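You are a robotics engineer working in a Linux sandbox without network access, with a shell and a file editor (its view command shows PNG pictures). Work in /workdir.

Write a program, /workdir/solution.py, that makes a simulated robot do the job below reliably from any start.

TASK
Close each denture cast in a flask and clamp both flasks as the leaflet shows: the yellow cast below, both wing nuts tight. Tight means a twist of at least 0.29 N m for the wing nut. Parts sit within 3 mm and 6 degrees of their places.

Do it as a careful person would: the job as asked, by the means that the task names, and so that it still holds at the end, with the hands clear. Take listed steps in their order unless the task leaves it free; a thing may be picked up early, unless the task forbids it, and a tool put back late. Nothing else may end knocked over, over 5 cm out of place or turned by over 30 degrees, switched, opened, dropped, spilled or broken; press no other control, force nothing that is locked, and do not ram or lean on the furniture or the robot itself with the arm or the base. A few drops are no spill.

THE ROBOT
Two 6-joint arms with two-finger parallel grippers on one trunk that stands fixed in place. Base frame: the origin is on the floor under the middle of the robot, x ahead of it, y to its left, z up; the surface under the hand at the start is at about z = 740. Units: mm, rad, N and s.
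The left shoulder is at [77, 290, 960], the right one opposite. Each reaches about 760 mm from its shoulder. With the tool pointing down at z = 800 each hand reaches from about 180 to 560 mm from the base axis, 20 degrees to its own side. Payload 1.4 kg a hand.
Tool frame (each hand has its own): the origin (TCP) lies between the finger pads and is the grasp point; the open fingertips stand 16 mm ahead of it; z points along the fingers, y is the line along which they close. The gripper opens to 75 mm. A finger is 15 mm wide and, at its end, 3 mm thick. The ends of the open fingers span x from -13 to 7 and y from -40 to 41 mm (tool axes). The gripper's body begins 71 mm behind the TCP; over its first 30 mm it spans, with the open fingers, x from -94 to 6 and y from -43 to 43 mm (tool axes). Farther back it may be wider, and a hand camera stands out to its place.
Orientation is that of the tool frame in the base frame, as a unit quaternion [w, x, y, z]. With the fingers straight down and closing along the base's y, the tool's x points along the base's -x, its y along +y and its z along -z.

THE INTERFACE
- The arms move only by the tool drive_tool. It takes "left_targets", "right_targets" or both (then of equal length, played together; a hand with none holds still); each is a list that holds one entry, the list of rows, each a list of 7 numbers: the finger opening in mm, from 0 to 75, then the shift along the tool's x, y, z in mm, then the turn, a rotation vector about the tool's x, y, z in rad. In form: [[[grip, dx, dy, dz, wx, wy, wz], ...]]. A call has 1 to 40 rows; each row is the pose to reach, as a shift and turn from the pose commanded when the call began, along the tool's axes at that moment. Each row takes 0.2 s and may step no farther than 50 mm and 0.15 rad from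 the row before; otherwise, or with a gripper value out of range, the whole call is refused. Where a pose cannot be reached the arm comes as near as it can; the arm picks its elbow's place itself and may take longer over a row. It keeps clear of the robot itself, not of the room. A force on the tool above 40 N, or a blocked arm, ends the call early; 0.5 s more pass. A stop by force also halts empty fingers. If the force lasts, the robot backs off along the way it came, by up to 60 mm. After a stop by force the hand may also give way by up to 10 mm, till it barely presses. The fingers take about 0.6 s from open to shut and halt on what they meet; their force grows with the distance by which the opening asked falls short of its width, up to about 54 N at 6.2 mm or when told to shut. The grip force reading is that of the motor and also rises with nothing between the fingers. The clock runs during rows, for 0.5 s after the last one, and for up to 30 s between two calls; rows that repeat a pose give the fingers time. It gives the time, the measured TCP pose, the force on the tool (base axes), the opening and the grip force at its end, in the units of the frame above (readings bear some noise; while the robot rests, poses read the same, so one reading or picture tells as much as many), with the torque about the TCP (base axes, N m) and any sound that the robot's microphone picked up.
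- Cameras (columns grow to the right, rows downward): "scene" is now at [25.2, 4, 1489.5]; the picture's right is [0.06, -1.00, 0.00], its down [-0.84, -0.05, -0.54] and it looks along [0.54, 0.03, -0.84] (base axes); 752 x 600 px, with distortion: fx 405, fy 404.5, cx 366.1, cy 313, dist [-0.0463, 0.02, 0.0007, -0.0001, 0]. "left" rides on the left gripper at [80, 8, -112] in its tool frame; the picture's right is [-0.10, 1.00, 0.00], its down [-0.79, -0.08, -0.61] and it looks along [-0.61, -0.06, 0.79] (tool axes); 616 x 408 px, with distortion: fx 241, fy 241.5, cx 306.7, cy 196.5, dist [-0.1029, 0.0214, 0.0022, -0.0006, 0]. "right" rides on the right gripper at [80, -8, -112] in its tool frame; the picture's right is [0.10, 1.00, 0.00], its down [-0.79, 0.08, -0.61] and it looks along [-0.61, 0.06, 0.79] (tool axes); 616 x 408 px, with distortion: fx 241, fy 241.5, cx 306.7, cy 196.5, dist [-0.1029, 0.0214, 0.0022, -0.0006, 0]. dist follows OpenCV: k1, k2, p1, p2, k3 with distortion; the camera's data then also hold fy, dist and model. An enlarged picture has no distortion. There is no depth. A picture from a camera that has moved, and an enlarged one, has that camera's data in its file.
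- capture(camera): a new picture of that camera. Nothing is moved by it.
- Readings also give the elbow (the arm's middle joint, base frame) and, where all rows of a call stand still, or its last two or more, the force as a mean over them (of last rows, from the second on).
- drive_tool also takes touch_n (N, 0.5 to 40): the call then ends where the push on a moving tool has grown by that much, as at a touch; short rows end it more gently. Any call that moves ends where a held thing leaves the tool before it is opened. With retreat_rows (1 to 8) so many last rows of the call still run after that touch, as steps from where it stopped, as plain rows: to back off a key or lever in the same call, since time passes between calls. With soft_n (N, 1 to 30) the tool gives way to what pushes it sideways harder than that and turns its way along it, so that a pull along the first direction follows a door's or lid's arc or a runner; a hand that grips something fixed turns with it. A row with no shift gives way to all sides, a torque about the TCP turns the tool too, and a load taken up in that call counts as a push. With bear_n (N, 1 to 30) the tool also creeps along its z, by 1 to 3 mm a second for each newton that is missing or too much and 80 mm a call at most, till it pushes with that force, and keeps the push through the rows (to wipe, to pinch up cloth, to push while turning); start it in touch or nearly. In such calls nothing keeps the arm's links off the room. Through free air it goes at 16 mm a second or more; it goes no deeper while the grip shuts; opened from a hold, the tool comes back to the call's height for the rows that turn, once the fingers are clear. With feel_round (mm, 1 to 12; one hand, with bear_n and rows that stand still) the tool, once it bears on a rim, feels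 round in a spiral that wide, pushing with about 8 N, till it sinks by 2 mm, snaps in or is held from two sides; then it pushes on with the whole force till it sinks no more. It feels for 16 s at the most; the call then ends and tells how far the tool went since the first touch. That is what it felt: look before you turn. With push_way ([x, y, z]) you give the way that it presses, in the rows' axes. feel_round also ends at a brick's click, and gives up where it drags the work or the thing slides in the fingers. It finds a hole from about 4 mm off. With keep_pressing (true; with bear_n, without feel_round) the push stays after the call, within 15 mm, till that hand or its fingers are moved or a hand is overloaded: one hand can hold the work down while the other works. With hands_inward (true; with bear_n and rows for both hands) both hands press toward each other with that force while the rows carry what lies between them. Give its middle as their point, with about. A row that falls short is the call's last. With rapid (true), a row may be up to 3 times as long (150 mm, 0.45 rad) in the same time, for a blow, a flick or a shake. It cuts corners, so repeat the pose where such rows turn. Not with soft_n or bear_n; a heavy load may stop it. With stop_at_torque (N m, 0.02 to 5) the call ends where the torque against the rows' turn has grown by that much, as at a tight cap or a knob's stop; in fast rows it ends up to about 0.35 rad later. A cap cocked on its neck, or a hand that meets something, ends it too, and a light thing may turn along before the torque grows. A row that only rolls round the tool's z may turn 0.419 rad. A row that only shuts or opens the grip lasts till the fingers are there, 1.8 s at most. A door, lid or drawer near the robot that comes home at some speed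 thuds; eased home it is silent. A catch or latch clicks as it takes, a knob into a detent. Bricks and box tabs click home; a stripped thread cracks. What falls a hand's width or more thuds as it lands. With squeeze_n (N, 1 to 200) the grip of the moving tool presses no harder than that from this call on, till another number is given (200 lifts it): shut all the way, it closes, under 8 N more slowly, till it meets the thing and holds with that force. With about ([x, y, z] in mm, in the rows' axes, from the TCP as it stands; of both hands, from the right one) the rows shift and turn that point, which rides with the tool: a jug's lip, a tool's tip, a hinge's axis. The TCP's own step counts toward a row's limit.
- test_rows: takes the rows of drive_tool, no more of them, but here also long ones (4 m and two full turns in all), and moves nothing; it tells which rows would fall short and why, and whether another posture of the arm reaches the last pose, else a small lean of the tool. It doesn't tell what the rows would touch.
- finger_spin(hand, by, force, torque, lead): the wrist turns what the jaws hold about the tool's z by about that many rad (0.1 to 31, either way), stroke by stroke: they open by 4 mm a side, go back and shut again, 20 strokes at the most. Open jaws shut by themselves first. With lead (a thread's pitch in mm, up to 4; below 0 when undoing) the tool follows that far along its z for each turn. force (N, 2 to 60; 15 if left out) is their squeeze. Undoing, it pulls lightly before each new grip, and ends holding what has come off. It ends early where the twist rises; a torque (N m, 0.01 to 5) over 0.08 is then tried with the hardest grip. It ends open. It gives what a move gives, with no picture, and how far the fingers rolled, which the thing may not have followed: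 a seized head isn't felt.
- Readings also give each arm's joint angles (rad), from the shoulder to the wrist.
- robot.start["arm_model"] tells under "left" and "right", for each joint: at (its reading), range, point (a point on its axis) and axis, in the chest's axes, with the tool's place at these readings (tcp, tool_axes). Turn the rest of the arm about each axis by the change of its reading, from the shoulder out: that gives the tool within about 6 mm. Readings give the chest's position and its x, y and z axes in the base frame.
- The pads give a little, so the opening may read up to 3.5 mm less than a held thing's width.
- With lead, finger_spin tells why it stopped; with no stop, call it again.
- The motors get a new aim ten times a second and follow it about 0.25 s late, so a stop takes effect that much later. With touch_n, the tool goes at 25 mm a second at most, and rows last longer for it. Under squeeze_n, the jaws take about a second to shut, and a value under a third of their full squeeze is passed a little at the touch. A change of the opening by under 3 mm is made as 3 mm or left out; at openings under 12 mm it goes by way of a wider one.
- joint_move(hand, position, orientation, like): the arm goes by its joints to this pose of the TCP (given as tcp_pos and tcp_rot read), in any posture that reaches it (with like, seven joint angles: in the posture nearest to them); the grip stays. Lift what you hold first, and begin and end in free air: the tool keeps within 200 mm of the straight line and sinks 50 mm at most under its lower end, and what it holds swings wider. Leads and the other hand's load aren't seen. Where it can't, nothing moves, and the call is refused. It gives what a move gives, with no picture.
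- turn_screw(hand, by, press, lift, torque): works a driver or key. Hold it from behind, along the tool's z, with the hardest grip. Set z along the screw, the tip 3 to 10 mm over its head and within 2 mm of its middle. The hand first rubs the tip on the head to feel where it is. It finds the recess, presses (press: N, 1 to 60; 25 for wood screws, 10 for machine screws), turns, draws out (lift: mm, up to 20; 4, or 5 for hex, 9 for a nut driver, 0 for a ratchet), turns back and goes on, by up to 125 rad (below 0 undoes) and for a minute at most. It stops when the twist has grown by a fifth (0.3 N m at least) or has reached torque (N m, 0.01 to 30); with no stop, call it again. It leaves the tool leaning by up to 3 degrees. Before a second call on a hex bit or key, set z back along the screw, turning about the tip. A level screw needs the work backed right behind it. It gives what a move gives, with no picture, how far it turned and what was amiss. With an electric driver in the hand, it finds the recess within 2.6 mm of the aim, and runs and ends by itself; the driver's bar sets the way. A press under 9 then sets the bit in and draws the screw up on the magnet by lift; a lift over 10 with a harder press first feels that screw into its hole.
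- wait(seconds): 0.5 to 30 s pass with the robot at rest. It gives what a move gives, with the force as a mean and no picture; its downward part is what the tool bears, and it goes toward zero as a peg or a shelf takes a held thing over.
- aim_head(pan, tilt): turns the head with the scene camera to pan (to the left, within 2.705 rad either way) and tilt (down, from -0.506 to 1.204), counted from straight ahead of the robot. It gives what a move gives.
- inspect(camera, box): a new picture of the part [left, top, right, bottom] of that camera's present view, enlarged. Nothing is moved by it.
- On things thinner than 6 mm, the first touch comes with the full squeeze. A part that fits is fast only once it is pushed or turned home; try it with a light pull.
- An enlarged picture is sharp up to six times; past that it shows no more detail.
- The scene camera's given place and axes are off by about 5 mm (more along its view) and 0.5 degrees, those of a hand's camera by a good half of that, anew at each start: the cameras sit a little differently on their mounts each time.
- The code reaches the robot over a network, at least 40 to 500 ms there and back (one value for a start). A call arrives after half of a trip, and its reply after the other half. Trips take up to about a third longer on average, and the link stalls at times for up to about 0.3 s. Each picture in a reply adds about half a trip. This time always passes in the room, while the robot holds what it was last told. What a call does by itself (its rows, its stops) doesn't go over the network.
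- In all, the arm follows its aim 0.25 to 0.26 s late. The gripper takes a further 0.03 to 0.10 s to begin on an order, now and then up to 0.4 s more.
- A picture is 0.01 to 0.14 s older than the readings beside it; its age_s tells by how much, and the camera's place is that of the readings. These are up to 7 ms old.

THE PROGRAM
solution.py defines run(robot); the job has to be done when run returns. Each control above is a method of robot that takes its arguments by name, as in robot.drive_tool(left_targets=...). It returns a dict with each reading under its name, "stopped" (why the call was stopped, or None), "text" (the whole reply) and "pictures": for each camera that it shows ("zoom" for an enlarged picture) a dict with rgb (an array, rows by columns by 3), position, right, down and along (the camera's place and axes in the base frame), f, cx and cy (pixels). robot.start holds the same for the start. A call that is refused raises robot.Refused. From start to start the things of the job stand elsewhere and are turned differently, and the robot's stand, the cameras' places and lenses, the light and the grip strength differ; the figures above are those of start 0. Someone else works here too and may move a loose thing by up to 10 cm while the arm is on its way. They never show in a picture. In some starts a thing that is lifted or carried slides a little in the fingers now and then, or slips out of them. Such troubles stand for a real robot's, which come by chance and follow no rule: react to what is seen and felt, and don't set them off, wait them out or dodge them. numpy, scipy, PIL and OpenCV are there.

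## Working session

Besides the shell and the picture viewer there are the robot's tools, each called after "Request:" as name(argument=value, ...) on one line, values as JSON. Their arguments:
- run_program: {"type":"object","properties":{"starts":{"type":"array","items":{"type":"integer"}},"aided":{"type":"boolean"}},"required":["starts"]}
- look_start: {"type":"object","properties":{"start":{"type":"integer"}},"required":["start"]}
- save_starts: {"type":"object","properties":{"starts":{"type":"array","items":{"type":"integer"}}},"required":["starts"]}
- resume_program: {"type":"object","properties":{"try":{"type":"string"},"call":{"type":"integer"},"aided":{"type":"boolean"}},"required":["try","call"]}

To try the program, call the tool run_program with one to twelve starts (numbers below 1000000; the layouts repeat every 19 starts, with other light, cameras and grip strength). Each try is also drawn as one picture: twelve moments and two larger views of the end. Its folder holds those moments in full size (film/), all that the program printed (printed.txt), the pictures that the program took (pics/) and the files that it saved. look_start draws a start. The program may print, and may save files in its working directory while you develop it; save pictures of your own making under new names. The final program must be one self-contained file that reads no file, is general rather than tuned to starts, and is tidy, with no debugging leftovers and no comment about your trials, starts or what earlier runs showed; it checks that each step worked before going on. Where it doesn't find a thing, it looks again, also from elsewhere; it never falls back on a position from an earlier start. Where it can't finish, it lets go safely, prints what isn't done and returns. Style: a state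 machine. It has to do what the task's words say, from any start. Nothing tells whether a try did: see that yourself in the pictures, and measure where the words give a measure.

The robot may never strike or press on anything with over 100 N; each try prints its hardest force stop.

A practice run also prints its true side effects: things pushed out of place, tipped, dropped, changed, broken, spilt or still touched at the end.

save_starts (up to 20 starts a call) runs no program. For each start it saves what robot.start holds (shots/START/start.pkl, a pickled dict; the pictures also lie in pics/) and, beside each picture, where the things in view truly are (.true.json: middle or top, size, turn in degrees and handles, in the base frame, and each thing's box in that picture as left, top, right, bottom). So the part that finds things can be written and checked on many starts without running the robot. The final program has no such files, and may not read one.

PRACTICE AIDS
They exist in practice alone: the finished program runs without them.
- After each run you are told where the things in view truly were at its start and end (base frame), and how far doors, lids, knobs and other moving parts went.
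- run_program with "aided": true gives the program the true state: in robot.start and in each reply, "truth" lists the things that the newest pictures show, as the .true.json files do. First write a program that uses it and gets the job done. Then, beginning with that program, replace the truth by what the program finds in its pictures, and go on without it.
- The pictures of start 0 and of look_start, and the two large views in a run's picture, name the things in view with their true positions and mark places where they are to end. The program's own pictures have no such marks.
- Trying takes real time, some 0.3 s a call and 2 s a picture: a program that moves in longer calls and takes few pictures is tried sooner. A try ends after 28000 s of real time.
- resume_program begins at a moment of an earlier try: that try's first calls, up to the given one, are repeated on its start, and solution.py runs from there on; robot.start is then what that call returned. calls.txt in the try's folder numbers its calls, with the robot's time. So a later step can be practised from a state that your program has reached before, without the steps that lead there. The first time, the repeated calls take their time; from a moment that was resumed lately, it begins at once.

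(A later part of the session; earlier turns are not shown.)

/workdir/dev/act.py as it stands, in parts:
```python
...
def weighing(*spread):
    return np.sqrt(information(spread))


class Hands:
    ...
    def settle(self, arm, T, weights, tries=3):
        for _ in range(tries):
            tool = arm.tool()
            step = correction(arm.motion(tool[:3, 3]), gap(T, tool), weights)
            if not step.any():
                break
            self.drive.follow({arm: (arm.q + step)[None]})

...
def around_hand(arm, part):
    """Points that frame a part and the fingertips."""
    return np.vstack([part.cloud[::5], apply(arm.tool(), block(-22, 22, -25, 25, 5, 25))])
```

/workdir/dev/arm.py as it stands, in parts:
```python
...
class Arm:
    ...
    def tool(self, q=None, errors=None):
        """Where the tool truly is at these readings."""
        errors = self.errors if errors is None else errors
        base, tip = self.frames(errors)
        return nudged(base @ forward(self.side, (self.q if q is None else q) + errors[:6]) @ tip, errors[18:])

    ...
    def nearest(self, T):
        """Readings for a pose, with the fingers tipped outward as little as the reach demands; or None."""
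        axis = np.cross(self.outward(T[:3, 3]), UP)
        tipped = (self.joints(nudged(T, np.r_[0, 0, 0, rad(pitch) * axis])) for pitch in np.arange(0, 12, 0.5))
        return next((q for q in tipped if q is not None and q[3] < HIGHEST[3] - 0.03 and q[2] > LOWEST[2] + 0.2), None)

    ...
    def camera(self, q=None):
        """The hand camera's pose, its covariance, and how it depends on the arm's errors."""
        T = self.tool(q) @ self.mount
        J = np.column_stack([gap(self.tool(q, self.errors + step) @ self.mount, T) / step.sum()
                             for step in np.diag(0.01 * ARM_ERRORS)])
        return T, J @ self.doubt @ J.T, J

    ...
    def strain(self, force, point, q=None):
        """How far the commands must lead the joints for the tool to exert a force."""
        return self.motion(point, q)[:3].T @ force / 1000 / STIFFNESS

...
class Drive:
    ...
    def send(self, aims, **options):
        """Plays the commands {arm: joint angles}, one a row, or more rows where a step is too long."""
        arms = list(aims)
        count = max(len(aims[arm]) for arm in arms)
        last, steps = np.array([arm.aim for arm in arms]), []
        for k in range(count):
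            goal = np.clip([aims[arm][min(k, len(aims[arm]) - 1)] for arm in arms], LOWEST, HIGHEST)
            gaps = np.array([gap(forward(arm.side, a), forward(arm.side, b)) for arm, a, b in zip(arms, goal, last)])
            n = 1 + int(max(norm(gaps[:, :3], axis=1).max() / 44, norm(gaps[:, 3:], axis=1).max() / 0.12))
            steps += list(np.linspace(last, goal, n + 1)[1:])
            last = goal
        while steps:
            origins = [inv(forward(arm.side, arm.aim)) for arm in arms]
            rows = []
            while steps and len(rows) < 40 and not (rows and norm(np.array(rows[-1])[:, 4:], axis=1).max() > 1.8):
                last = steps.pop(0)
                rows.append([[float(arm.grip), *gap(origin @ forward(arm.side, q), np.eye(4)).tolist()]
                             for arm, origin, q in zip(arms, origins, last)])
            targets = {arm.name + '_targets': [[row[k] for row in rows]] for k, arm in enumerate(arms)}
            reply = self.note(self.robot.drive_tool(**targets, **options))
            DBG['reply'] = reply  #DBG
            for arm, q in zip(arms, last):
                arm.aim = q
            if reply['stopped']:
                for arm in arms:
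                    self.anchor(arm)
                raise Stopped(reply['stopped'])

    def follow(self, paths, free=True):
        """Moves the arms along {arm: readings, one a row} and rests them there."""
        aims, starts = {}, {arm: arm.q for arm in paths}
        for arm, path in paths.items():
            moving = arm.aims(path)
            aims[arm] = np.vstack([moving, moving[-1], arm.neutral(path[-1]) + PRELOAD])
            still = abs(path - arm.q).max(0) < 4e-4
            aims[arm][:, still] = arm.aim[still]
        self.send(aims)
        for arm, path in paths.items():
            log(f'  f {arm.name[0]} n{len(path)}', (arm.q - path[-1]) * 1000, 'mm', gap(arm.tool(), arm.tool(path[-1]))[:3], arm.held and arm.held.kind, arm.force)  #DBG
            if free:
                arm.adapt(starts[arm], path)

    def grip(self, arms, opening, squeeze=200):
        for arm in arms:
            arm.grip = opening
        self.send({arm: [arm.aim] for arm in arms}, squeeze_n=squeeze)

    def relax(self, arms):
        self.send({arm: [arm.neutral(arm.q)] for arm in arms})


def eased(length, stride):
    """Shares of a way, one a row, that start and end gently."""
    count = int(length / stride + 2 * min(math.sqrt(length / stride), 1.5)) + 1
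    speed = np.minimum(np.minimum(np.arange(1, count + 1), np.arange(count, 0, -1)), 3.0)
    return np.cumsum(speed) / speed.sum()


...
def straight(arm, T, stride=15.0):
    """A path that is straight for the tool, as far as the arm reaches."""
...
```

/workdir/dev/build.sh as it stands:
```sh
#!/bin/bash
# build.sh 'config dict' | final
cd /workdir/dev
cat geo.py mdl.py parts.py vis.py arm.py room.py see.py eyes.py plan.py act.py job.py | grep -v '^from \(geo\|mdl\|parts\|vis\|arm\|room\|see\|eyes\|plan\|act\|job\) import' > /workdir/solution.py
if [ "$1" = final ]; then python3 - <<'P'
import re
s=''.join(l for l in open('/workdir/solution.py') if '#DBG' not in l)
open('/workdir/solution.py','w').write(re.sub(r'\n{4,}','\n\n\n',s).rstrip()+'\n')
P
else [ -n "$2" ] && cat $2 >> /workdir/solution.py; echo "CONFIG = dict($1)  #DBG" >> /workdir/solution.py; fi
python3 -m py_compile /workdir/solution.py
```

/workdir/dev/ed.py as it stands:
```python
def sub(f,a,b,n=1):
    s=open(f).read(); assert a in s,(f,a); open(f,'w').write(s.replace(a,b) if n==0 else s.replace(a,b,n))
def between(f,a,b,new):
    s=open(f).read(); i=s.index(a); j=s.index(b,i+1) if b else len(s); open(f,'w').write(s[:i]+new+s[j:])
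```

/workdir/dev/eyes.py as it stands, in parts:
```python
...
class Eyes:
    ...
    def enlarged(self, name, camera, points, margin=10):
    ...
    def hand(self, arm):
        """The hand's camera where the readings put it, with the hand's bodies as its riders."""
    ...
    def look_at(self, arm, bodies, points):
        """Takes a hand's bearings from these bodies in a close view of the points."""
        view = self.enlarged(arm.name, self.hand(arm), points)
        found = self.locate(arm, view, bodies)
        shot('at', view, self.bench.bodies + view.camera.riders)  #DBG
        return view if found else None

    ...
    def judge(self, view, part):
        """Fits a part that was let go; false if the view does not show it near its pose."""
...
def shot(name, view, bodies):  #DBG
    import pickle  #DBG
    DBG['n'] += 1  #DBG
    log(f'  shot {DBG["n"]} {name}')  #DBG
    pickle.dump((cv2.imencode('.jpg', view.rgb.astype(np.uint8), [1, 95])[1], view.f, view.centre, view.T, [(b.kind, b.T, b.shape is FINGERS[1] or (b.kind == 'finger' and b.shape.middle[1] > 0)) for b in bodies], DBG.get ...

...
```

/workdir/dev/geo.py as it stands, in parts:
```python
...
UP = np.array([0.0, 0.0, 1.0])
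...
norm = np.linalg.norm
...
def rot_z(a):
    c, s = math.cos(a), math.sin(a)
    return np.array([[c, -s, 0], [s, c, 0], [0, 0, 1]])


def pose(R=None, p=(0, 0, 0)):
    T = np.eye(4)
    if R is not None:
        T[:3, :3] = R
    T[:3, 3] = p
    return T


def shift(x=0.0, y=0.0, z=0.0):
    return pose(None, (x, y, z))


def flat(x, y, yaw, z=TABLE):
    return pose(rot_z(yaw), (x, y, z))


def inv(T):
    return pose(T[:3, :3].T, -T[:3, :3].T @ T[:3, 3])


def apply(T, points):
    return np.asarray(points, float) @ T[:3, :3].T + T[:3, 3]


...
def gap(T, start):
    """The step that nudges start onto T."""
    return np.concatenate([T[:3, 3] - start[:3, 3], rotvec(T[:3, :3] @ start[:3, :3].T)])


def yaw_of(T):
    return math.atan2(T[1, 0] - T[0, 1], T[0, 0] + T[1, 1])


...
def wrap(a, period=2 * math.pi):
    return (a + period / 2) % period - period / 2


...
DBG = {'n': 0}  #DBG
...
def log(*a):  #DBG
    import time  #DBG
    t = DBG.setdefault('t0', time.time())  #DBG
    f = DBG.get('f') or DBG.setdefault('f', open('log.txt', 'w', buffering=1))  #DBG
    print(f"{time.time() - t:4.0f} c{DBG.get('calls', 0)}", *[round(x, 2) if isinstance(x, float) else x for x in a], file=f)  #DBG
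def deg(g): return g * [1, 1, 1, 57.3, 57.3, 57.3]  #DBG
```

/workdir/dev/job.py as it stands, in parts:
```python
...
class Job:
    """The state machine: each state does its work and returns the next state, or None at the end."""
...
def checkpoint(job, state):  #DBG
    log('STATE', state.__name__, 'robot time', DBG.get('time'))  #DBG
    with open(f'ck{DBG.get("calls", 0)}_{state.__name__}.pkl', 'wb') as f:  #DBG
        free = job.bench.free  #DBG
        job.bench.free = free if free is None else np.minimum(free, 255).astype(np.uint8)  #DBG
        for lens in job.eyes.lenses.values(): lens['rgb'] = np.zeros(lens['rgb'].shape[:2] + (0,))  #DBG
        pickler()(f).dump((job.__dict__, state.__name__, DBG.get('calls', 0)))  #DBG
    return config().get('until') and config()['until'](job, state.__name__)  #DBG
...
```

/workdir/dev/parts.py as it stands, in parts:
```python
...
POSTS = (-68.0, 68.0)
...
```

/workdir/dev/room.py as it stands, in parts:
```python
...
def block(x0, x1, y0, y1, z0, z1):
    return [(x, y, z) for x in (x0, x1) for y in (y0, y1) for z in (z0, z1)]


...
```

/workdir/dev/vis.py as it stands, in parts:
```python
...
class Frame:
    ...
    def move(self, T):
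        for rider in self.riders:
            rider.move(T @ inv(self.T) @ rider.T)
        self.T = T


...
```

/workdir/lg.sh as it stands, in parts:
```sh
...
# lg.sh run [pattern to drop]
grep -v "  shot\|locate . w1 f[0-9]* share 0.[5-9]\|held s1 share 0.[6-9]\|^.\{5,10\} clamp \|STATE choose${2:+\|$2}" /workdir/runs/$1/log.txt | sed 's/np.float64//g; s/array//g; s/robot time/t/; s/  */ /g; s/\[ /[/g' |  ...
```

View /workdir/m1.png

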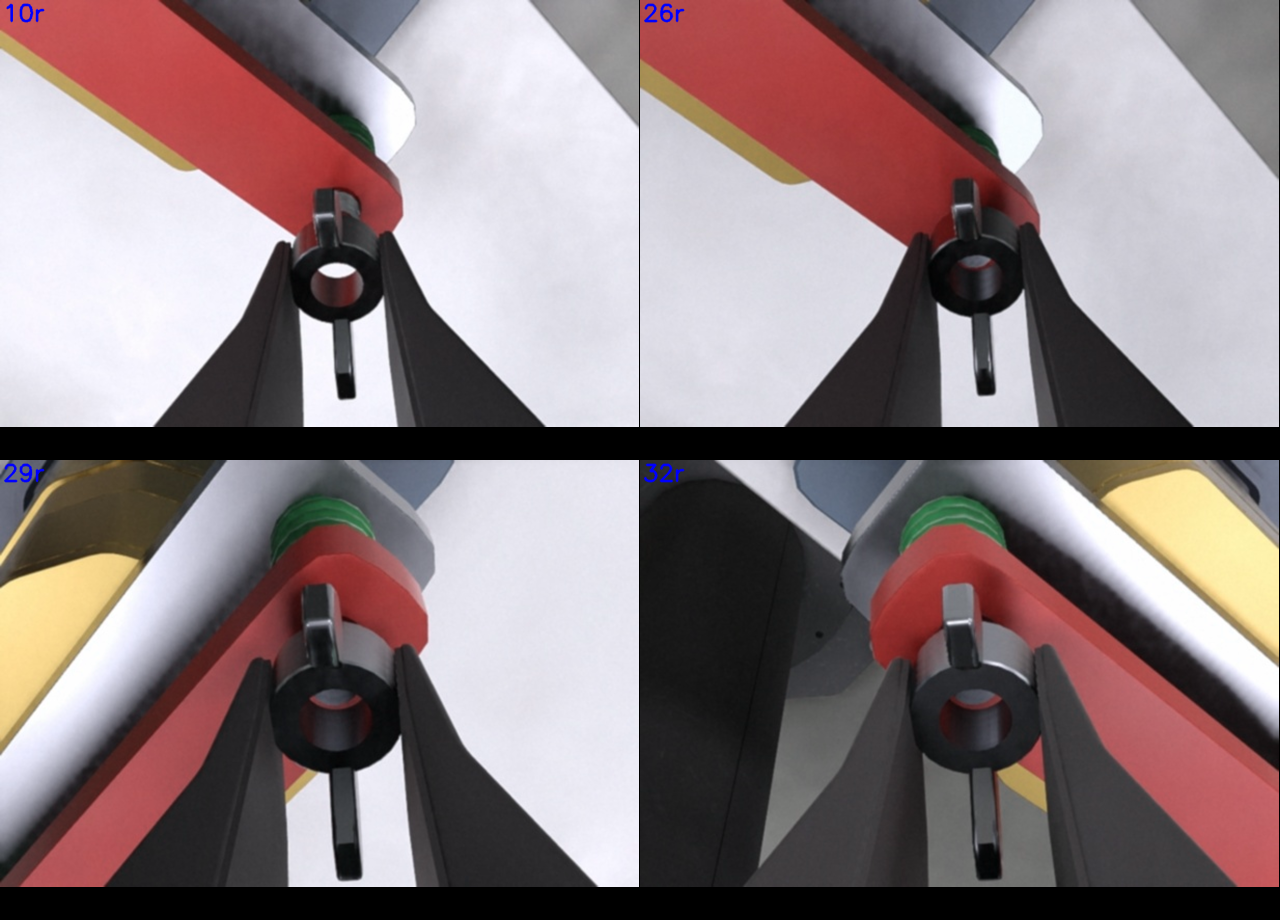

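```bash
cd /workdir/dev; export OMP_NUM_THREADS=1
cat > x1.py <<'E'
def about(T, point, angle, drop=0.0):
    return shift(*point - drop * UP) @ pose(rot_z(angle)) @ shift(*-point) @ T
def nuts(): return [(t['centre'],t['yaw'],t['tilt'],t['foot_top_z']) for t in DBG['truth'] if 'nut' in t['name'] and t['centre'][2]>800]
def exp(self):
    h=self.hands; m=self.move; arm=m.arm; d=h.drive
    def see():
        v=self.eyes.enlarged(arm.name,self.eyes.hand(arm),around_hand(arm,nut));shot('t',v,self.bench.bodies+v.camera.riders);log(nuts())
    nut=arm.held
    post=min([apply(self.bench.clamp.T,(x,0,195)) for x in POSTS],key=lambda p:norm(p-nut.middle))
    N=arm.tool()@arm.hold
    top=flat(*post[:2],yaw_of(N),N[2,3])@inv(arm.hold)
    log('top',deg(gap(top,arm.tool())))
    for k in range(4):
        path=np.array([arm.nearest(about(top,post,-s*math.pi,.75*k+.75*s)) for s in eased(math.pi,0.11)])
        aims=arm.aims(path)+np.array([arm.strain(-5*UP,post,q) for q in path])
        d.send({arm:[*aims,aims[-1],aims[-1]]})
        log('turn',k,(arm.q-path[-1])*1000,arm.tool()[:3,3],arm.force,arm.torque*100,arm.opening)
        d.relax([arm]);log('relaxed',arm.tool()[:3,3],arm.force)
        arm.held=None
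        d.grip([arm],60.)
        see()
        if nuts() and nuts()[0][2]>10 or not nuts(): break
        d.follow({arm:path[::-1]})
        h.settle(arm,about(top,post,0,.75*k+.75),weighing(1.2,1.2,1.2,3,3,2),2)
        see()
        d.grip([arm],0.)
        log('grip',arm.opening,arm.tool()[:3,3])
    return None
Job.exp=exp
E
./build.sh "cap=900, resume='/workdir/runs/021_start7/ck541_exp.pkl', state='exp'" x1.py
```

```text
(no output)
```

Request:
resume_program(try="021_start7", call=35, aided=true)

```text
start 7: the program ran to its end; ended at 102 s after 2 calls; force stops 0; side effects: fl clamp is still touched; picture: runs/022_start7/film.png
truly, at the start (base frame, mm): flask clamp middle [512.0, -34.0, 838.0], turned -70.0 degrees; flask bottom middle [354.0, 243.0, 753.0], turned -10.0 degrees; yellow denture cast middle [394.0, -383.0, 753.0], turned 165.0 degrees; flask ring middle [461.0, 411.0, 756.0], turned -180.0 degrees; flask lid middle [398.0, -230.0, 745.0], turned -90.0 degrees; flask bottom middle [540.0, 135.0, 753.0], turned 172.0 degrees; blue denture cast middle [534.0, -384.0, 753.0], turned 177.0 degrees; flask ring middle [551.0, 284.0, 756.0], turned 96.0 degrees; flask lid middle [499.0, -250.0, 745.0], turned -90.0 degrees; pressure plate middle [374.0, -83.0, 745.0], turned -91.0 degrees; red yoke middle [627.0, -312.0, 746.0], turned 100.0 degrees; green spring middle [555.0, 412.0, 755.0], turned 171.0 degrees; green spring middle [407.0, 137.0, 755.0], turned -74.0 degrees; wing nut middle [736.0, 247.0, 751.0], turned 52.0 degrees; wing nut middle [710.0, 88.0, 751.0], turned 92.0 degrees
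truly, at the end (base frame, mm): flask clamp middle [530.0, -39.0, 838.0], turned -82.0 degrees; flask bottom middle [344.0, 243.0, 753.0], turned -8.0 degrees; yellow denture cast middle [394.0, -383.0, 753.0], turned 165.0 degrees; flask ring middle [461.0, 411.0, 756.0], turned -180.0 degrees; flask lid middle [398.0, -230.0, 745.0], turned -90.0 degrees; flask bottom middle [540.0, 135.0, 753.0], turned 172.0 degrees; flask ring middle [551.0, 284.0, 756.0], turned 96.0 degrees; flask lid middle [499.0, -250.0, 745.0], turned -90.0 degrees; pressure plate middle [437.0, 248.0, 745.0], turned -91.0 degrees; red yoke middle [627.0, -312.0, 746.0], turned 100.0 degrees; green spring middle [555.0, 412.0, 755.0], turned 171.0 degrees; green spring middle [407.0, 137.0, 755.0], turned -74.0 degrees; wing nut middle [736.0, 247.0, 751.0], turned 52.0 degrees; wing nut middle [710.0, 88.0, 751.0], turned 92.0 degrees; leaflet middle [864.0, -18.0, 873.0], turned -92.0 degrees
```

```bash
cd /workdir; tail -n 3 runs/021_start7/calls.txt | cut -c1-200; grep -v "  shot" runs/022_start7/log.txt | sed 's/np.float64//g; s/  */ /g' | cut -c1-330
```

```text
551 1140.5 s inspect
552 1143.7 s drive_tool
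553 1144.1 s inspect
 0 c541 STATE exp robot time None
 0 c541 top [-0.9 0.6 0.1 -1.5 -4.8 -0.0]
 7 c542 STOPPED time: 100.2
left_tcp_pos: [499.7, 36.5, 834.1]
left_tcp_rot: [0.529, 0.713, 0.398, 0.23]
left_ft_force: [1.2, -0.2, 1.3]
left_wrist_torque: [0.04, 0.09, 0.07]
left_opening: 12.6
left_finger_force: 0.1
left_joint angles: [0.613, 0.738, 0.0, 2.292, -1.117, 1.532, -1.485]
left_elbow: [222.0, 185.9, 1154.8]
right_tcp_pos: [541.8, -106.6, 826.8]
right_tcp_rot: [0.526, -0.132, 0.831, 0.121]
right_ft_for
 8 c543 TROUBLE Stopped('stopped in row 18 (left hand): the held thing left the tool; the commanded pose is now the measured one')
 8 c543 STATE recover robot time 101.3
```

Request:
resume_program(try="021_start7", call=541, aided=true)

```text
start 7: the program ran to its end; ended at 1220 s after 40 calls; force stops 0; side effects: fl nut1 is still touched; picture: runs/023_start7/film.png
truly, at the start (base frame, mm): flask clamp middle [512.0, -34.0, 838.0], turned -70.0 degrees; flask bottom middle [354.0, 243.0, 753.0], turned -10.0 degrees; yellow denture cast middle [394.0, -383.0, 753.0], turned 165.0 degrees; flask ring middle [461.0, 411.0, 756.0], turned -180.0 degrees; flask lid middle [398.0, -230.0, 745.0], turned -90.0 degrees; flask bottom middle [540.0, 135.0, 753.0], turned 172.0 degrees; blue denture cast middle [534.0, -384.0, 753.0], turned 177.0 degrees; flask ring middle [551.0, 284.0, 756.0], turned 96.0 degrees; flask lid middle [499.0, -250.0, 745.0], turned -90.0 degrees; pressure plate middle [374.0, -83.0, 745.0], turned -91.0 degrees; red yoke middle [627.0, -312.0, 746.0], turned 100.0 degrees; green spring middle [555.0, 412.0, 755.0], turned 171.0 degrees; green spring middle [407.0, 137.0, 755.0], turned -74.0 degrees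; wing nut middle [736.0, 247.0, 751.0], turned 52.0 degrees; wing nut middle [710.0, 88.0, 751.0], turned 92.0 degrees
truly, at the end (base frame, mm): flask clamp middle [374.0, 11.0, 838.0], turned -87.0 degrees; flask bottom middle [372.0, 10.0, 767.0], turned -87.0 degrees; flask ring middle [372.0, 11.0, 792.0], turned -87.0 degrees; flask lid middle [373.0, 11.0, 866.0], turned -87.0 degrees; flask bottom middle [373.0, 11.0, 826.0], turned -87.0 degrees; flask ring middle [373.0, 11.0, 851.0], turned -87.0 degrees; flask lid middle [372.0, 11.0, 807.0], turned -87.0 degrees; pressure plate middle [374.0, 12.0, 877.0], turned 93.0 degrees; red yoke middle [374.0, 11.0, 918.0], turned -87.0 degrees; green spring middle [371.0, 80.0, 897.0], turned 132.0 degrees; green spring middle [377.0, -57.0, 897.0], turned 116.0 degrees; wing nut middle [736.0, 247.0, 751.0], turned 52.0 degrees; wing nut middle [371.0, 79.0, 941.0], turned 57.0 degrees
```

```bash
cd /workdir; grep -v "  shot" runs/023_start7/log.txt | sed 's/np.float64//g; s/  */ /g' | cut -c1-330
```

```text
 0 c541 STATE exp robot time None
 0 c541 top [-0.9 0.6 0.1 -1.5 -4.8 -0.0]
 34 c543 turn 0 [ -5.8 -2.0 8.3 -11.5 -7.7 8.5] [364.0 82.7 949.1] [ 3.5 -1.4 4.6] [ 7.0 -3.0 8.0] 18.9
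 38 c544 relaxed [364.7 83.6 949.2] [-0.2 1.1 0.3]
 42 c546 [([371.0, 79.0, 944.0], -129.0, 0, [932.0, 955.0])]
 48 c548 f l n32 [ 3.7 4.7 5.5 -7.8 -2.5 -5.0] mm [ 0.9 0.8 -3.0] None [ 1.1 -0.6 0.6]
 49 c549 f l n1 [ 0.5 -0.5 7.4 -8.6 3.3 2.0] mm [ 0.6 0.5 -1.9] None [ 2.1 -0.8 0.8]
 50 c550 f l n1 [-1.1 2.3 -2.3 3.5 6.8 4.6] mm [ 0.1 0.6 -0.6] None [-1.4 -1.1 -0.6]
 50 c551 [([371.0, 79.0, 944.0], -129.0, 0, [932.0, 955.0])]
 53 c552 grip 18.9 [365.1 85.3 950.1]
 87 c554 turn 1 [ -0.2 -3.8 11.2 -13.8 -11.0 0.6] [364.2 83.3 948.3] [ 4.4 -2.2 5.7] [6.0 3.0 9.0] 18.9
 92 c555 relaxed [365.0 84.4 948.4] [0.1 0.0 0.5]
 96 c557 [([371.0, 79.0, 943.0], 53.0, 0, [931.0, 954.0])]
 102 c559 f l n32 [ 1.0 -1.5 0.8 0.9 -7.4 -3.7] mm [-0.8 -0.5 0.7] None [ 1.0 -1.0 1.3]
 103 c560 f l n1 [ 0.1 -0.3 4.7 0.2 -3.1 -0.8] mm [-1.3 0.1 -0.8] None [ 1.1 -0.3 0.2]
 104 c561 [([371.0, 79.0, 943.0], 53.0, 0, [931.0, 954.0])]
 107 c562 grip 18.6 [363.7 84.2 949.7]
 137 c564 turn 2 [ 1.1 -3.3 9.0 -11.3 -5.9 -1.6] [365.1 84.3 948.1] [ 4.1 -0.6 5.3] [-1.0 6.0 5.0] 18.6
 141 c565 relaxed [365.5 85.1 948.3] [-1.0 1.3 -0.8]
 145 c567 [([371.0, 79.0, 942.0], -125.0, 0, [931.0, 954.0])]
 152 c569 f l n32 [ 0.9 3.6 -5.5 2.4 -2.6 -5.8] mm [ 0.4 -0.3 0.2] None [-0.6 0.2 -0.4]
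 153 c570 f l n1 [ 2.3 -0.2 -0.2 6.2 -1.8 2.7] mm [-0.8 1.0 0.3] None [-0.2 0.4 -0.6]
 153 c571 [([371.0, 79.0, 942.0], -125.0, 0, [931.0, 954.0])]
 157 c572 grip 18.6 [364.6 84.9 949.7]
 191 c574 turn 3 [-1.1 -3.8 5.2 -8.3 -9.5 5.4] [364.1 83.2 948.4] [ 3.3 -0.9 5.8] [3.0 3.0 9.0] 18.6
 195 c575 relaxed [364.9 83.8 948.7] [ 1.1 -0.9 1.3]
 199 c577 [([371.0, 79.0, 941.0], 57.0, 0, [930.0, 953.0])]
 206 c579 f l n32 [-0.4 -2.4 6.9 -7.4 -0.4 -2.7] mm [-0.1 -0.2 -0.8] None [ 1.0 -1.2 -0.6]
 207 c580 [([371.0, 79.0, 941.0], 57.0, 0, [930.0, 953.0])]
 210 c581 grip 18.6 [364.4 84.6 948.6]
```

```bash
cd /workdir/dev; export OMP_NUM_THREADS=1
python3 - <<'E'
from ed import *
sub('arm.py',"""            n = 1 + int(max(norm(gaps[:, :3], axis=1).max() / 44, norm(gaps[:, 3:], axis=1).max() / 0.12))
""","""            length = max(norm(gaps[:, :3], axis=1).max() / 44, norm(gaps[:, 3:], axis=1).max() / 0.12)
            n = 1 + int(length / (3 if options.get('rapid') else 1))
""")
sub('arm.py',"def follow(self, paths, free=True):","def follow(self, paths, free=True, **options):")
sub('arm.py',"        self.send(aims)\n","        self.send(aims, **options)\n")
E
cat > x1.py <<'E'
def about(T, point, angle, drop=0.0):
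    return shift(*point - drop * UP) @ pose(rot_z(angle)) @ shift(*-point) @ T
def nuts(): return [(t['centre'],t['yaw'],t['tilt'],t['foot_top_z']) for t in DBG['truth'] if ('nut' in t['name'] or 'yoke' in t['name']) and t['centre'][2]>800]
def exp(self):
    h=self.hands; m=self.move; arm=m.arm; d=h.drive
    def see():
        v=self.eyes.look_at(arm,self.bench.stack,np.vstack([around_hand(arm,nut),apply(nut.T,block(-35,35,-35,35,-25,0))]))
        if v: self.eyes.judge(v,nut)
        log('nut',nut.T[:3,3],math.degrees(yaw_of(nut.T)),nuts())
    nut=arm.held
    post=min([apply(self.bench.clamp.T,(x,0,195)) for x in POSTS],key=lambda p:norm(p-nut.middle))
    N=arm.tool()@arm.hold
    yaw=yaw_of(N);z=N[2,3]
    top=flat(*post[:2],yaw,z)@inv(arm.hold)
    tight=0
    for k in range(26):
        slow=z<925.2
        parts=4 if slow else 1
        for p in range(parts):
            path=np.array([arm.nearest(about(top,post,-(p+s)*math.pi/parts,.75*(p+s)/parts)) for s in eased(math.pi/parts,0.11 if slow or k==0 else .33)])
            aims=arm.aims(path)+np.array([arm.strain((-5 if k==0 else 0)*UP,post,q) for q in path])
            d.send({arm:[*aims,aims[-1],aims[-1]]},rapid=not slow and k>0)
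            log('turn',k,p,(arm.q-path[-1])*1000,arm.tool()[:3,3],arm.force,arm.torque*100,arm.opening, 'time',DBG['time'])
            if abs(arm.torque[2])>1.0: tight=1;break
        d.relax([arm]);log('relaxed',arm.tool()[:3,3],arm.force,arm.torque*100)
        if k==0:
            T=arm.tool();d.follow({arm:straight(arm,shift(z=8)@T)},False);log('pull',deg(gap(arm.tool(),T)),arm.force);d.relax([arm])
        arm.held=None
        d.grip([arm],60.)
        if tight: see();break
        z-=.75
        top=flat(*post[:2],yaw,z+2)@m.grasp.T
        back=np.array([arm.nearest(about(top,post,-(1-s)*math.pi)) for s in eased(math.pi,.33)])
        d.follow({arm:back},False,rapid=True)
        nut.move(flat(*post[:2],yaw+wrap(yaw_of(nut.T)-yaw,math.pi),z))
        see();z=nut.T[2,3]
        top=flat(*post[:2],yaw,z+2)@m.grasp.T
        h.settle(arm,top,weighing(1.5,1.5,1.2,3,3,5),2)
        if z<926: checkpoint(self,self.exp)
        d.grip([arm],0.)
        log('grip',arm.opening,arm.tool()[:3,3])
    return None
Job.exp=exp
E
./build.sh "cap=1800, resume='/workdir/runs/021_start7/ck541_exp.pkl', state='exp'" x1.py
```

```text
(no output)
```

Request:
resume_program(try="021_start7", call=541, aided=true)

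```text
start 7: the program ran to its end; ended at 1370 s after 125 calls; force stops 0; side effects: none; picture: runs/024_start7/film.png
truly, at the start (base frame, mm): flask clamp middle [512.0, -34.0, 838.0], turned -70.0 degrees; flask bottom middle [354.0, 243.0, 753.0], turned -10.0 degrees; yellow denture cast middle [394.0, -383.0, 753.0], turned 165.0 degrees; flask ring middle [461.0, 411.0, 756.0], turned -180.0 degrees; flask lid middle [398.0, -230.0, 745.0], turned -90.0 degrees; flask bottom middle [540.0, 135.0, 753.0], turned 172.0 degrees; blue denture cast middle [534.0, -384.0, 753.0], turned 177.0 degrees; flask ring middle [551.0, 284.0, 756.0], turned 96.0 degrees; flask lid middle [499.0, -250.0, 745.0], turned -90.0 degrees; pressure plate middle [374.0, -83.0, 745.0], turned -91.0 degrees; red yoke middle [627.0, -312.0, 746.0], turned 100.0 degrees; green spring middle [555.0, 412.0, 755.0], turned 171.0 degrees; green spring middle [407.0, 137.0, 755.0], turned -74.0 degrees; wing nut middle [736.0, 247.0, 751.0], turned 52.0 degrees; wing nut middle [710.0, 88.0, 751.0], turned 92.0 degrees
truly, at the end (base frame, mm): flask clamp middle [374.0, 11.0, 838.0], turned -87.0 degrees; flask bottom middle [372.0, 10.0, 767.0], turned -87.0 degrees; flask ring middle [372.0, 11.0, 792.0], turned -87.0 degrees; flask lid middle [373.0, 11.0, 866.0], turned -87.0 degrees; flask bottom middle [373.0, 11.0, 826.0], turned -87.0 degrees; flask ring middle [373.0, 11.0, 851.0], turned -87.0 degrees; flask lid middle [372.0, 11.0, 807.0], turned -87.0 degrees; pressure plate middle [374.0, 12.0, 877.0], turned 93.0 degrees; red yoke middle [374.0, 12.0, 918.0], turned -87.0 degrees; green spring middle [371.0, 80.0, 896.0], turned 132.0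 degrees; green spring middle [377.0, -57.0, 898.0], turned 116.0 degrees; wing nut middle [371.0, 79.0, 935.0], turned -88.0 degrees
```

```bash
cd /workdir; grep -v "  shot\|  f l\|locate\|STATE\| grip " runs/024_start7/log.txt | sed 's/np.float64//g; s/  */ /g' | cut -c1-230
```

```text
 35 c543 turn 0 0 [-6.1 0.6 5.5 -9.5 -7.0 11.3] [364.0 82.7 948.8] [ 1.8 -1.3 5.3] [ -1.0 -17.0 8.0] 18.9 time 1131.2
 39 c544 relaxed [364.7 83.6 949.2] [-0.3 0.2 0.0] [ -8.0 -14.0 1.0]
 44 c545 pull [-1.0 0.8 0.4 0.2 0.2 -0.0] [-1.9 4.2 -7.6]
 56 c550 judge s1.2 share 0.72 seen 79 [-0.7 -0.3 -0.6 -0.2 -0.2 0.8]
 56 c550 nut [364.0 84.6 931.9] 50.26 [([374.0, 11.0, 918.0], -87.0, 0, [912.0, 924.0]), ([371.0, 79.0, 944.0], -129.0, 0, [932.0, 955.0])]
 79 c555 turn 1 0 [ -1.1 -8.0 15.6 -18.7 -11.5 4.9] [364.3 83.2 949.7] [ 1.7 -1.6 2.0] [-4.0 -4.0 8.0] 18.9 time 1151.3
 83 c556 relaxed [364.7 83.6 949.5] [ 2.1 -1.2 1.5] [-2.0 6.0 4.0]
 90 c560 judge s1.2 share 0.70 seen 80 [-0.6 -0.2 -0.2 -0.3 -0.3 1.9]
 90 c560 nut [364.1 84.6 930.9] 52.18 [([374.0, 11.0, 918.0], -87.0, 0, [912.0, 924.0]), ([371.0, 79.0, 943.0], 53.0, 0, [931.0, 954.0])]
 111 c564 turn 2 0 [ -3.4 -8.4 11.2 -15.2 -9.0 12.2] [364.0 82.7 950.1] [ 2.2 -1.4 3.5] [-9.0 -8.0 5.0] 18.6 time 1167.5
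 115 c565 relaxed [364.6 83.8 950.1] [ 0.5 0.9 -0.3] [-6.0 -6.0 -1.0]
 123 c569 judge s1.2 share 0.69 seen 94 [-0.6 -0.0 -0.1 -0.5 -0.3 4.0]
 123 c569 nut [364.1 84.9 930.0] 56.17 [([374.0, 11.0, 918.0], -87.0, 0, [912.0, 924.0]), ([371.0, 79.0, 942.0], -123.0, 0, [931.0, 954.0])]
 145 c574 turn 3 0 [ -2.1 -9.9 13.5 -15.6 -14.5 5.9] [363.5 82.2 948.8] [ 2.5 -1.6 1.3] [-4.0 -6.0 9.0] 18.6 time 1185.2
 149 c575 relaxed [363.8 82.7 948.5] [-0.4 0.1 0.1] [-3.0 -8.0 0.0]
 156 c579 judge s1.2 share 0.73 seen 94 [-0.5 -0.1 -0.1 -0.4 -0.4 2.8]
 156 c579 nut [364.3 84.8 929.2] 58.95 [([374.0, 11.0, 918.0], -87.0, 0, [912.0, 924.0]), ([371.0, 79.0, 941.0], 60.0, 0, [930.0, 953.0])]
 179 c583 turn 4 0 [ -0.2 -9.8 12.9 -17.9 -14.6 5.3] [364.2 82.8 948.1] [ 4.2 -1.8 1.5] [-3.0 10.0 12.0] 17.7 time 1201.2
 183 c584 relaxed [364.7 83.4 947.7] [ 0.7 0.6 -0.4] [ 6.0 44.0 1.0]
 192 c588 judge s1.2 share 0.49 seen 91 [-0.5 -0.0 0.1 -0.0 0.2 1.3]
 192 c588 judge s3 share 0.78 seen 86 [-0.5 -0.3 0.2 -1.6 0.2 10.0]
 192 c588 nut [364.2 84.6 928.6] 68.95 [([374.0, 11.0, 918.0], -87.0, 0, [912.0, 924.0]), ([371.0, 79.0, 941.0], -110.0, 0, [929.0, 952.0])]
 218 c592 turn 5 0 [ -1.8 -7.2 8.3 -11.1 -8.3 3.8] [364.3 83.0 948.1] [ 3.7 -0.8 2.9] [-7.0 1.0 8.0] 17.7 time 1218.0
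 222 c593 relaxed [364.6 83.6 947.9] [ 2.6 -1.3 2.8] [ 2.0 39.0 7.0]
 229 c597 judge s1.2 share 0.81 seen 87 [-0.3 -0.1 -0.3 -0.5 -0.1 0.5]
 229 c597 nut [364.4 84.8 927.6] 69.5 [([374.0, 11.0, 918.0], -87.0, 0, [912.0, 924.0]), ([371.0, 79.0, 940.0], 70.0, 0, [928.0, 951.0])]
 253 c601 turn 6 0 [ -3.8 -6.5 7.9 -12.7 -12.6 8.6] [363.4 82.0 946.6] [ 2.4 -2.0 2.6] [-5.0 4.0 11.0] 17.7 time 1233.7
 257 c602 relaxed [363.7 82.3 946.4] [ 1.1 -0.5 1.8] [-2.0 41.0 5.0]
 264 c606 judge s1.2 share 0.80 seen 87 [-0.3 0.1 -0.2 -0.3 -0.2 -0.0]
 264 c606 nut [364.4 85.0 926.7] 69.48 [([374.0, 11.0, 918.0], -87.0, 0, [912.0, 924.0]), ([371.0, 79.0, 939.0], -110.0, 0, [928.0, 951.0])]
 286 c610 turn 7 0 [ -4.6 -4.8 9.0 -11.3 -9.3 9.3] [363.5 82.2 945.1] [ 4.1 -1.9 1.5] [ 3.0 -1.0 12.0] 17.7 time 1249.6
 291 c611 relaxed [363.8 82.9 945.0] [ 0.6 -0.9 1.0] [21.0 13.0 4.0]
 297 c615 judge s1.2 share 0.79 seen 85 [-0.3 -0.0 -0.0 -0.2 -0.1 0.0]
 297 c615 nut [364.5 84.8 925.9] 69.48 [([374.0, 11.0, 918.0], -87.0, 0, [912.0, 924.0]), ([371.0, 79.0, 938.0], 70.0, 0, [927.0, 950.0])]
 319 c619 turn 8 0 [ -2.2 -6.7 8.5 -13.1 -13.9 9.3] [363.6 82.3 944.8] [ 3.2 -1.8 2.2] [-7.0 10.0 11.0] 17.7 time 1265.5
 323 c620 relaxed [364.2 83.1 944.3] [ 1.0 -0.5 -0.5] [12.0 34.0 3.0]
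 331 c624 judge s1.2 share 0.80 seen 83 [-0.3 -0.0 0.1 -0.1 -0.2 0.1]
 331 c624 nut [364.5 84.8 925.2] 69.57 [([374.0, 11.0, 918.0], -87.0, 0, [912.0, 924.0]), ([371.0, 79.0, 938.0], -110.0, 0, [926.0, 949.0])]
 350 c627 turn 9 0 [-5.8 -2.4 2.0 3.5 7.6 11.2] [363.2 84.4 945.4] [-4.0 2.4 -0.4] [-6.0 13.0 5.0] 17.7 time 1280.0
 363 c628 turn 9 1 [-3.8 -4.2 2.7 -4.6 0.9 0.1] [364.5 83.6 945.6] [ 3.3 -1.7 1.5] [-8.0 26.0 12.0] 17.7 time 1283.4
 378 c629 turn 9 2 [ -1.3 -8.5 7.9 -10.4 -10.4 3.2] [363.9 82.7 945.3] [ 3.3 -1.9 1.9] [ 2.0 15.0 7.0] 17.7 time 1287.1
 390 c630 turn 9 3 [ -0.1 -3.0 1.1 -4.4 -11.4 2.4] [364.1 83.0 944.8] [ 3.6 -3.0 2.6] [19.0 25.0 8.0] 17.7 time 1290.6
 393 c631 relaxed [364.3 83.3 944.6] [-1.3 -0.5 -0.1] [17.0 18.0 6.0]
 400 c635 judge s1.2 share 0.83 seen 81 [-0.2 0.1 -0.2 -0.6 0.0 -0.0]
 400 c635 nut [364.5 85.0 924.3] 69.57 [([374.0, 11.0, 918.0], -87.0, 0, [912.0, 924.0]), ([371.0, 79.0, 937.0], 70.0, 0, [925.0, 948.0])]
 418 c638 turn 10 0 [-6.8 0.5 1.7 2.9 8.5 7.5] [363.3 84.3 943.4] [-4.9 2.5 0.4] [-21.0 -8.0 10.0] 17.7 time 1305.1
 432 c639 turn 10 1 [-4.8 -1.3 1.3 -3.8 2.7 -0.2] [364.6 83.5 943.9] [ 6.5 -3.9 2.9] [ 5.0 35.0 9.0] 17.7 time 1308.5
 446 c640 turn 10 2 [-2.2 -0.6 0.1 -4.4 -8.8 3.0] [364.1 82.4 943.5] [ 3.0 -2.5 2.6] [-14.0 -6.0 6.0] 17.7 time 1312.0
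 460 c641 turn 10 3 [ -2.6 -7.7 11.4 -14.2 -9.5 -1.7] [363.7 82.5 943.0] [ 5.0 -3.3 3.0] [26.0 45.0 8.0] 17.7 time 1315.5
 465 c642 relaxed [363.8 82.8 942.9] [ 0.7 -0.6 0.5] [14.0 48.0 3.0]
 475 c646 judge s1.2 share 0.80 seen 81 [-0.2 0.2 -0.1 -0.2 -0.2 -0.4]
 475 c646 nut [364.6 85.1 923.4] 69.12 [([374.0, 11.0, 918.0], -87.0, 0, [912.0, 924.0]), ([371.0, 79.0, 936.0], -111.0, 0, [925.0, 948.0])]
 496 c649 turn 11 0 [-7.0 3.6 -2.9 9.6 6.3 5.9] [362.7 84.3 942.7] [-7.2 3.0 -0.2] [-25.0 -21.0 9.0] 17.7 time 1330.0
 511 c650 turn 11 1 [-3.9 -1.5 2.3 -2.0 3.0 4.9] [364.2 84.0 943.0] [ 6.4 -3.6 3.3] [ 8.0 32.0 7.0] 17.7 time 1333.9
 526 c651 turn 11 2 [ -3.3 -9.5 13.1 -12.3 -7.3 -4.8] [363.6 83.0 942.8] [ 4.5 -2.5 2.2] [13.0 28.0 6.0] 17.7 time 1337.3
 542 c652 turn 11 3 [-0.6 -3.8 4.7 -7.7 -9.6 -3.6] [364.3 83.0 942.4] [ 4.6 -3.6 3.1] [28.0 24.0 8.0] 17.7 time 1341.0
 547 c653 relaxed [364.5 83.3 942.2] [ 2.0 -1.3 1.6] [18.0 24.0 3.0]
 559 c657 judge s1.2 share 0.81 seen 75 [-0.2 0.2 0.1 -0.2 -0.2 0.1]
 559 c657 nut [364.6 85.1 922.7] 69.19 [([374.0, 11.0, 918.0], -87.0, 0, [912.0, 924.0]), ([371.0, 79.0, 935.0], 69.0, 0, [924.0, 947.0])]
 579 c660 turn 12 0 [-4.2 0.1 -0.9 7.4 6.4 17.4] [363.3 84.5 942.8] [-2.9 0.7 -0.1] [-2.0 27.0 19.0] 17.7 time 1355.6
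 595 c661 turn 12 1 [ 1.1 -4.6 3.9 -6.0 -1.3 30.6] [364.6 83.7 942.9] [ 4.2 -2.5 2.1] [-11.0 27.0 36.0] 17.7 time 1359.3
 611 c662 turn 12 2 [ 7.6 -4.6 1.2 -12.5 -19.0 63.9] [363.8 82.8 942.6] [ 6.3 -3.0 3.0] [ 5.0 44.0 72.0] 17.7 time 1362.8
 628 c663 turn 12 3 [ 13.7 -4.4 1.2 -36.8 -23.4 133.0] [367.0 84.3 942.2] [ 5.3 -2.9 2.5] [ 13.0 76.0 147.0] 22.8 time 1366.3
 634 c664 relaxed [366.8 85.2 941.8] [ 3.7 -3.6 4.7] [46.0 75.0 93.0]
 639 c666 judge s1.2 share 0.46 seen 86 [ 0.3 -0.6 0.3 0.1 -0.2 -0.1]
 639 c666 judge s3 share 0.45 seen 85 [ 0.2 -0.6 0.1 1.1 -0.9 0.7]
 639 c666 judge s7 share 0.52 seen 79 [ 0.3 -0.6 0.1 1.3 -1.7 9.1]
 639 c666 nut [364.9 84.5 922.8] 78.26 [([374.0, 12.0, 918.0], -87.0, 1, [911.0, 925.0]), ([371.0, 79.0, 935.0], -88.0, 0, [923.0, 947.0])]
```

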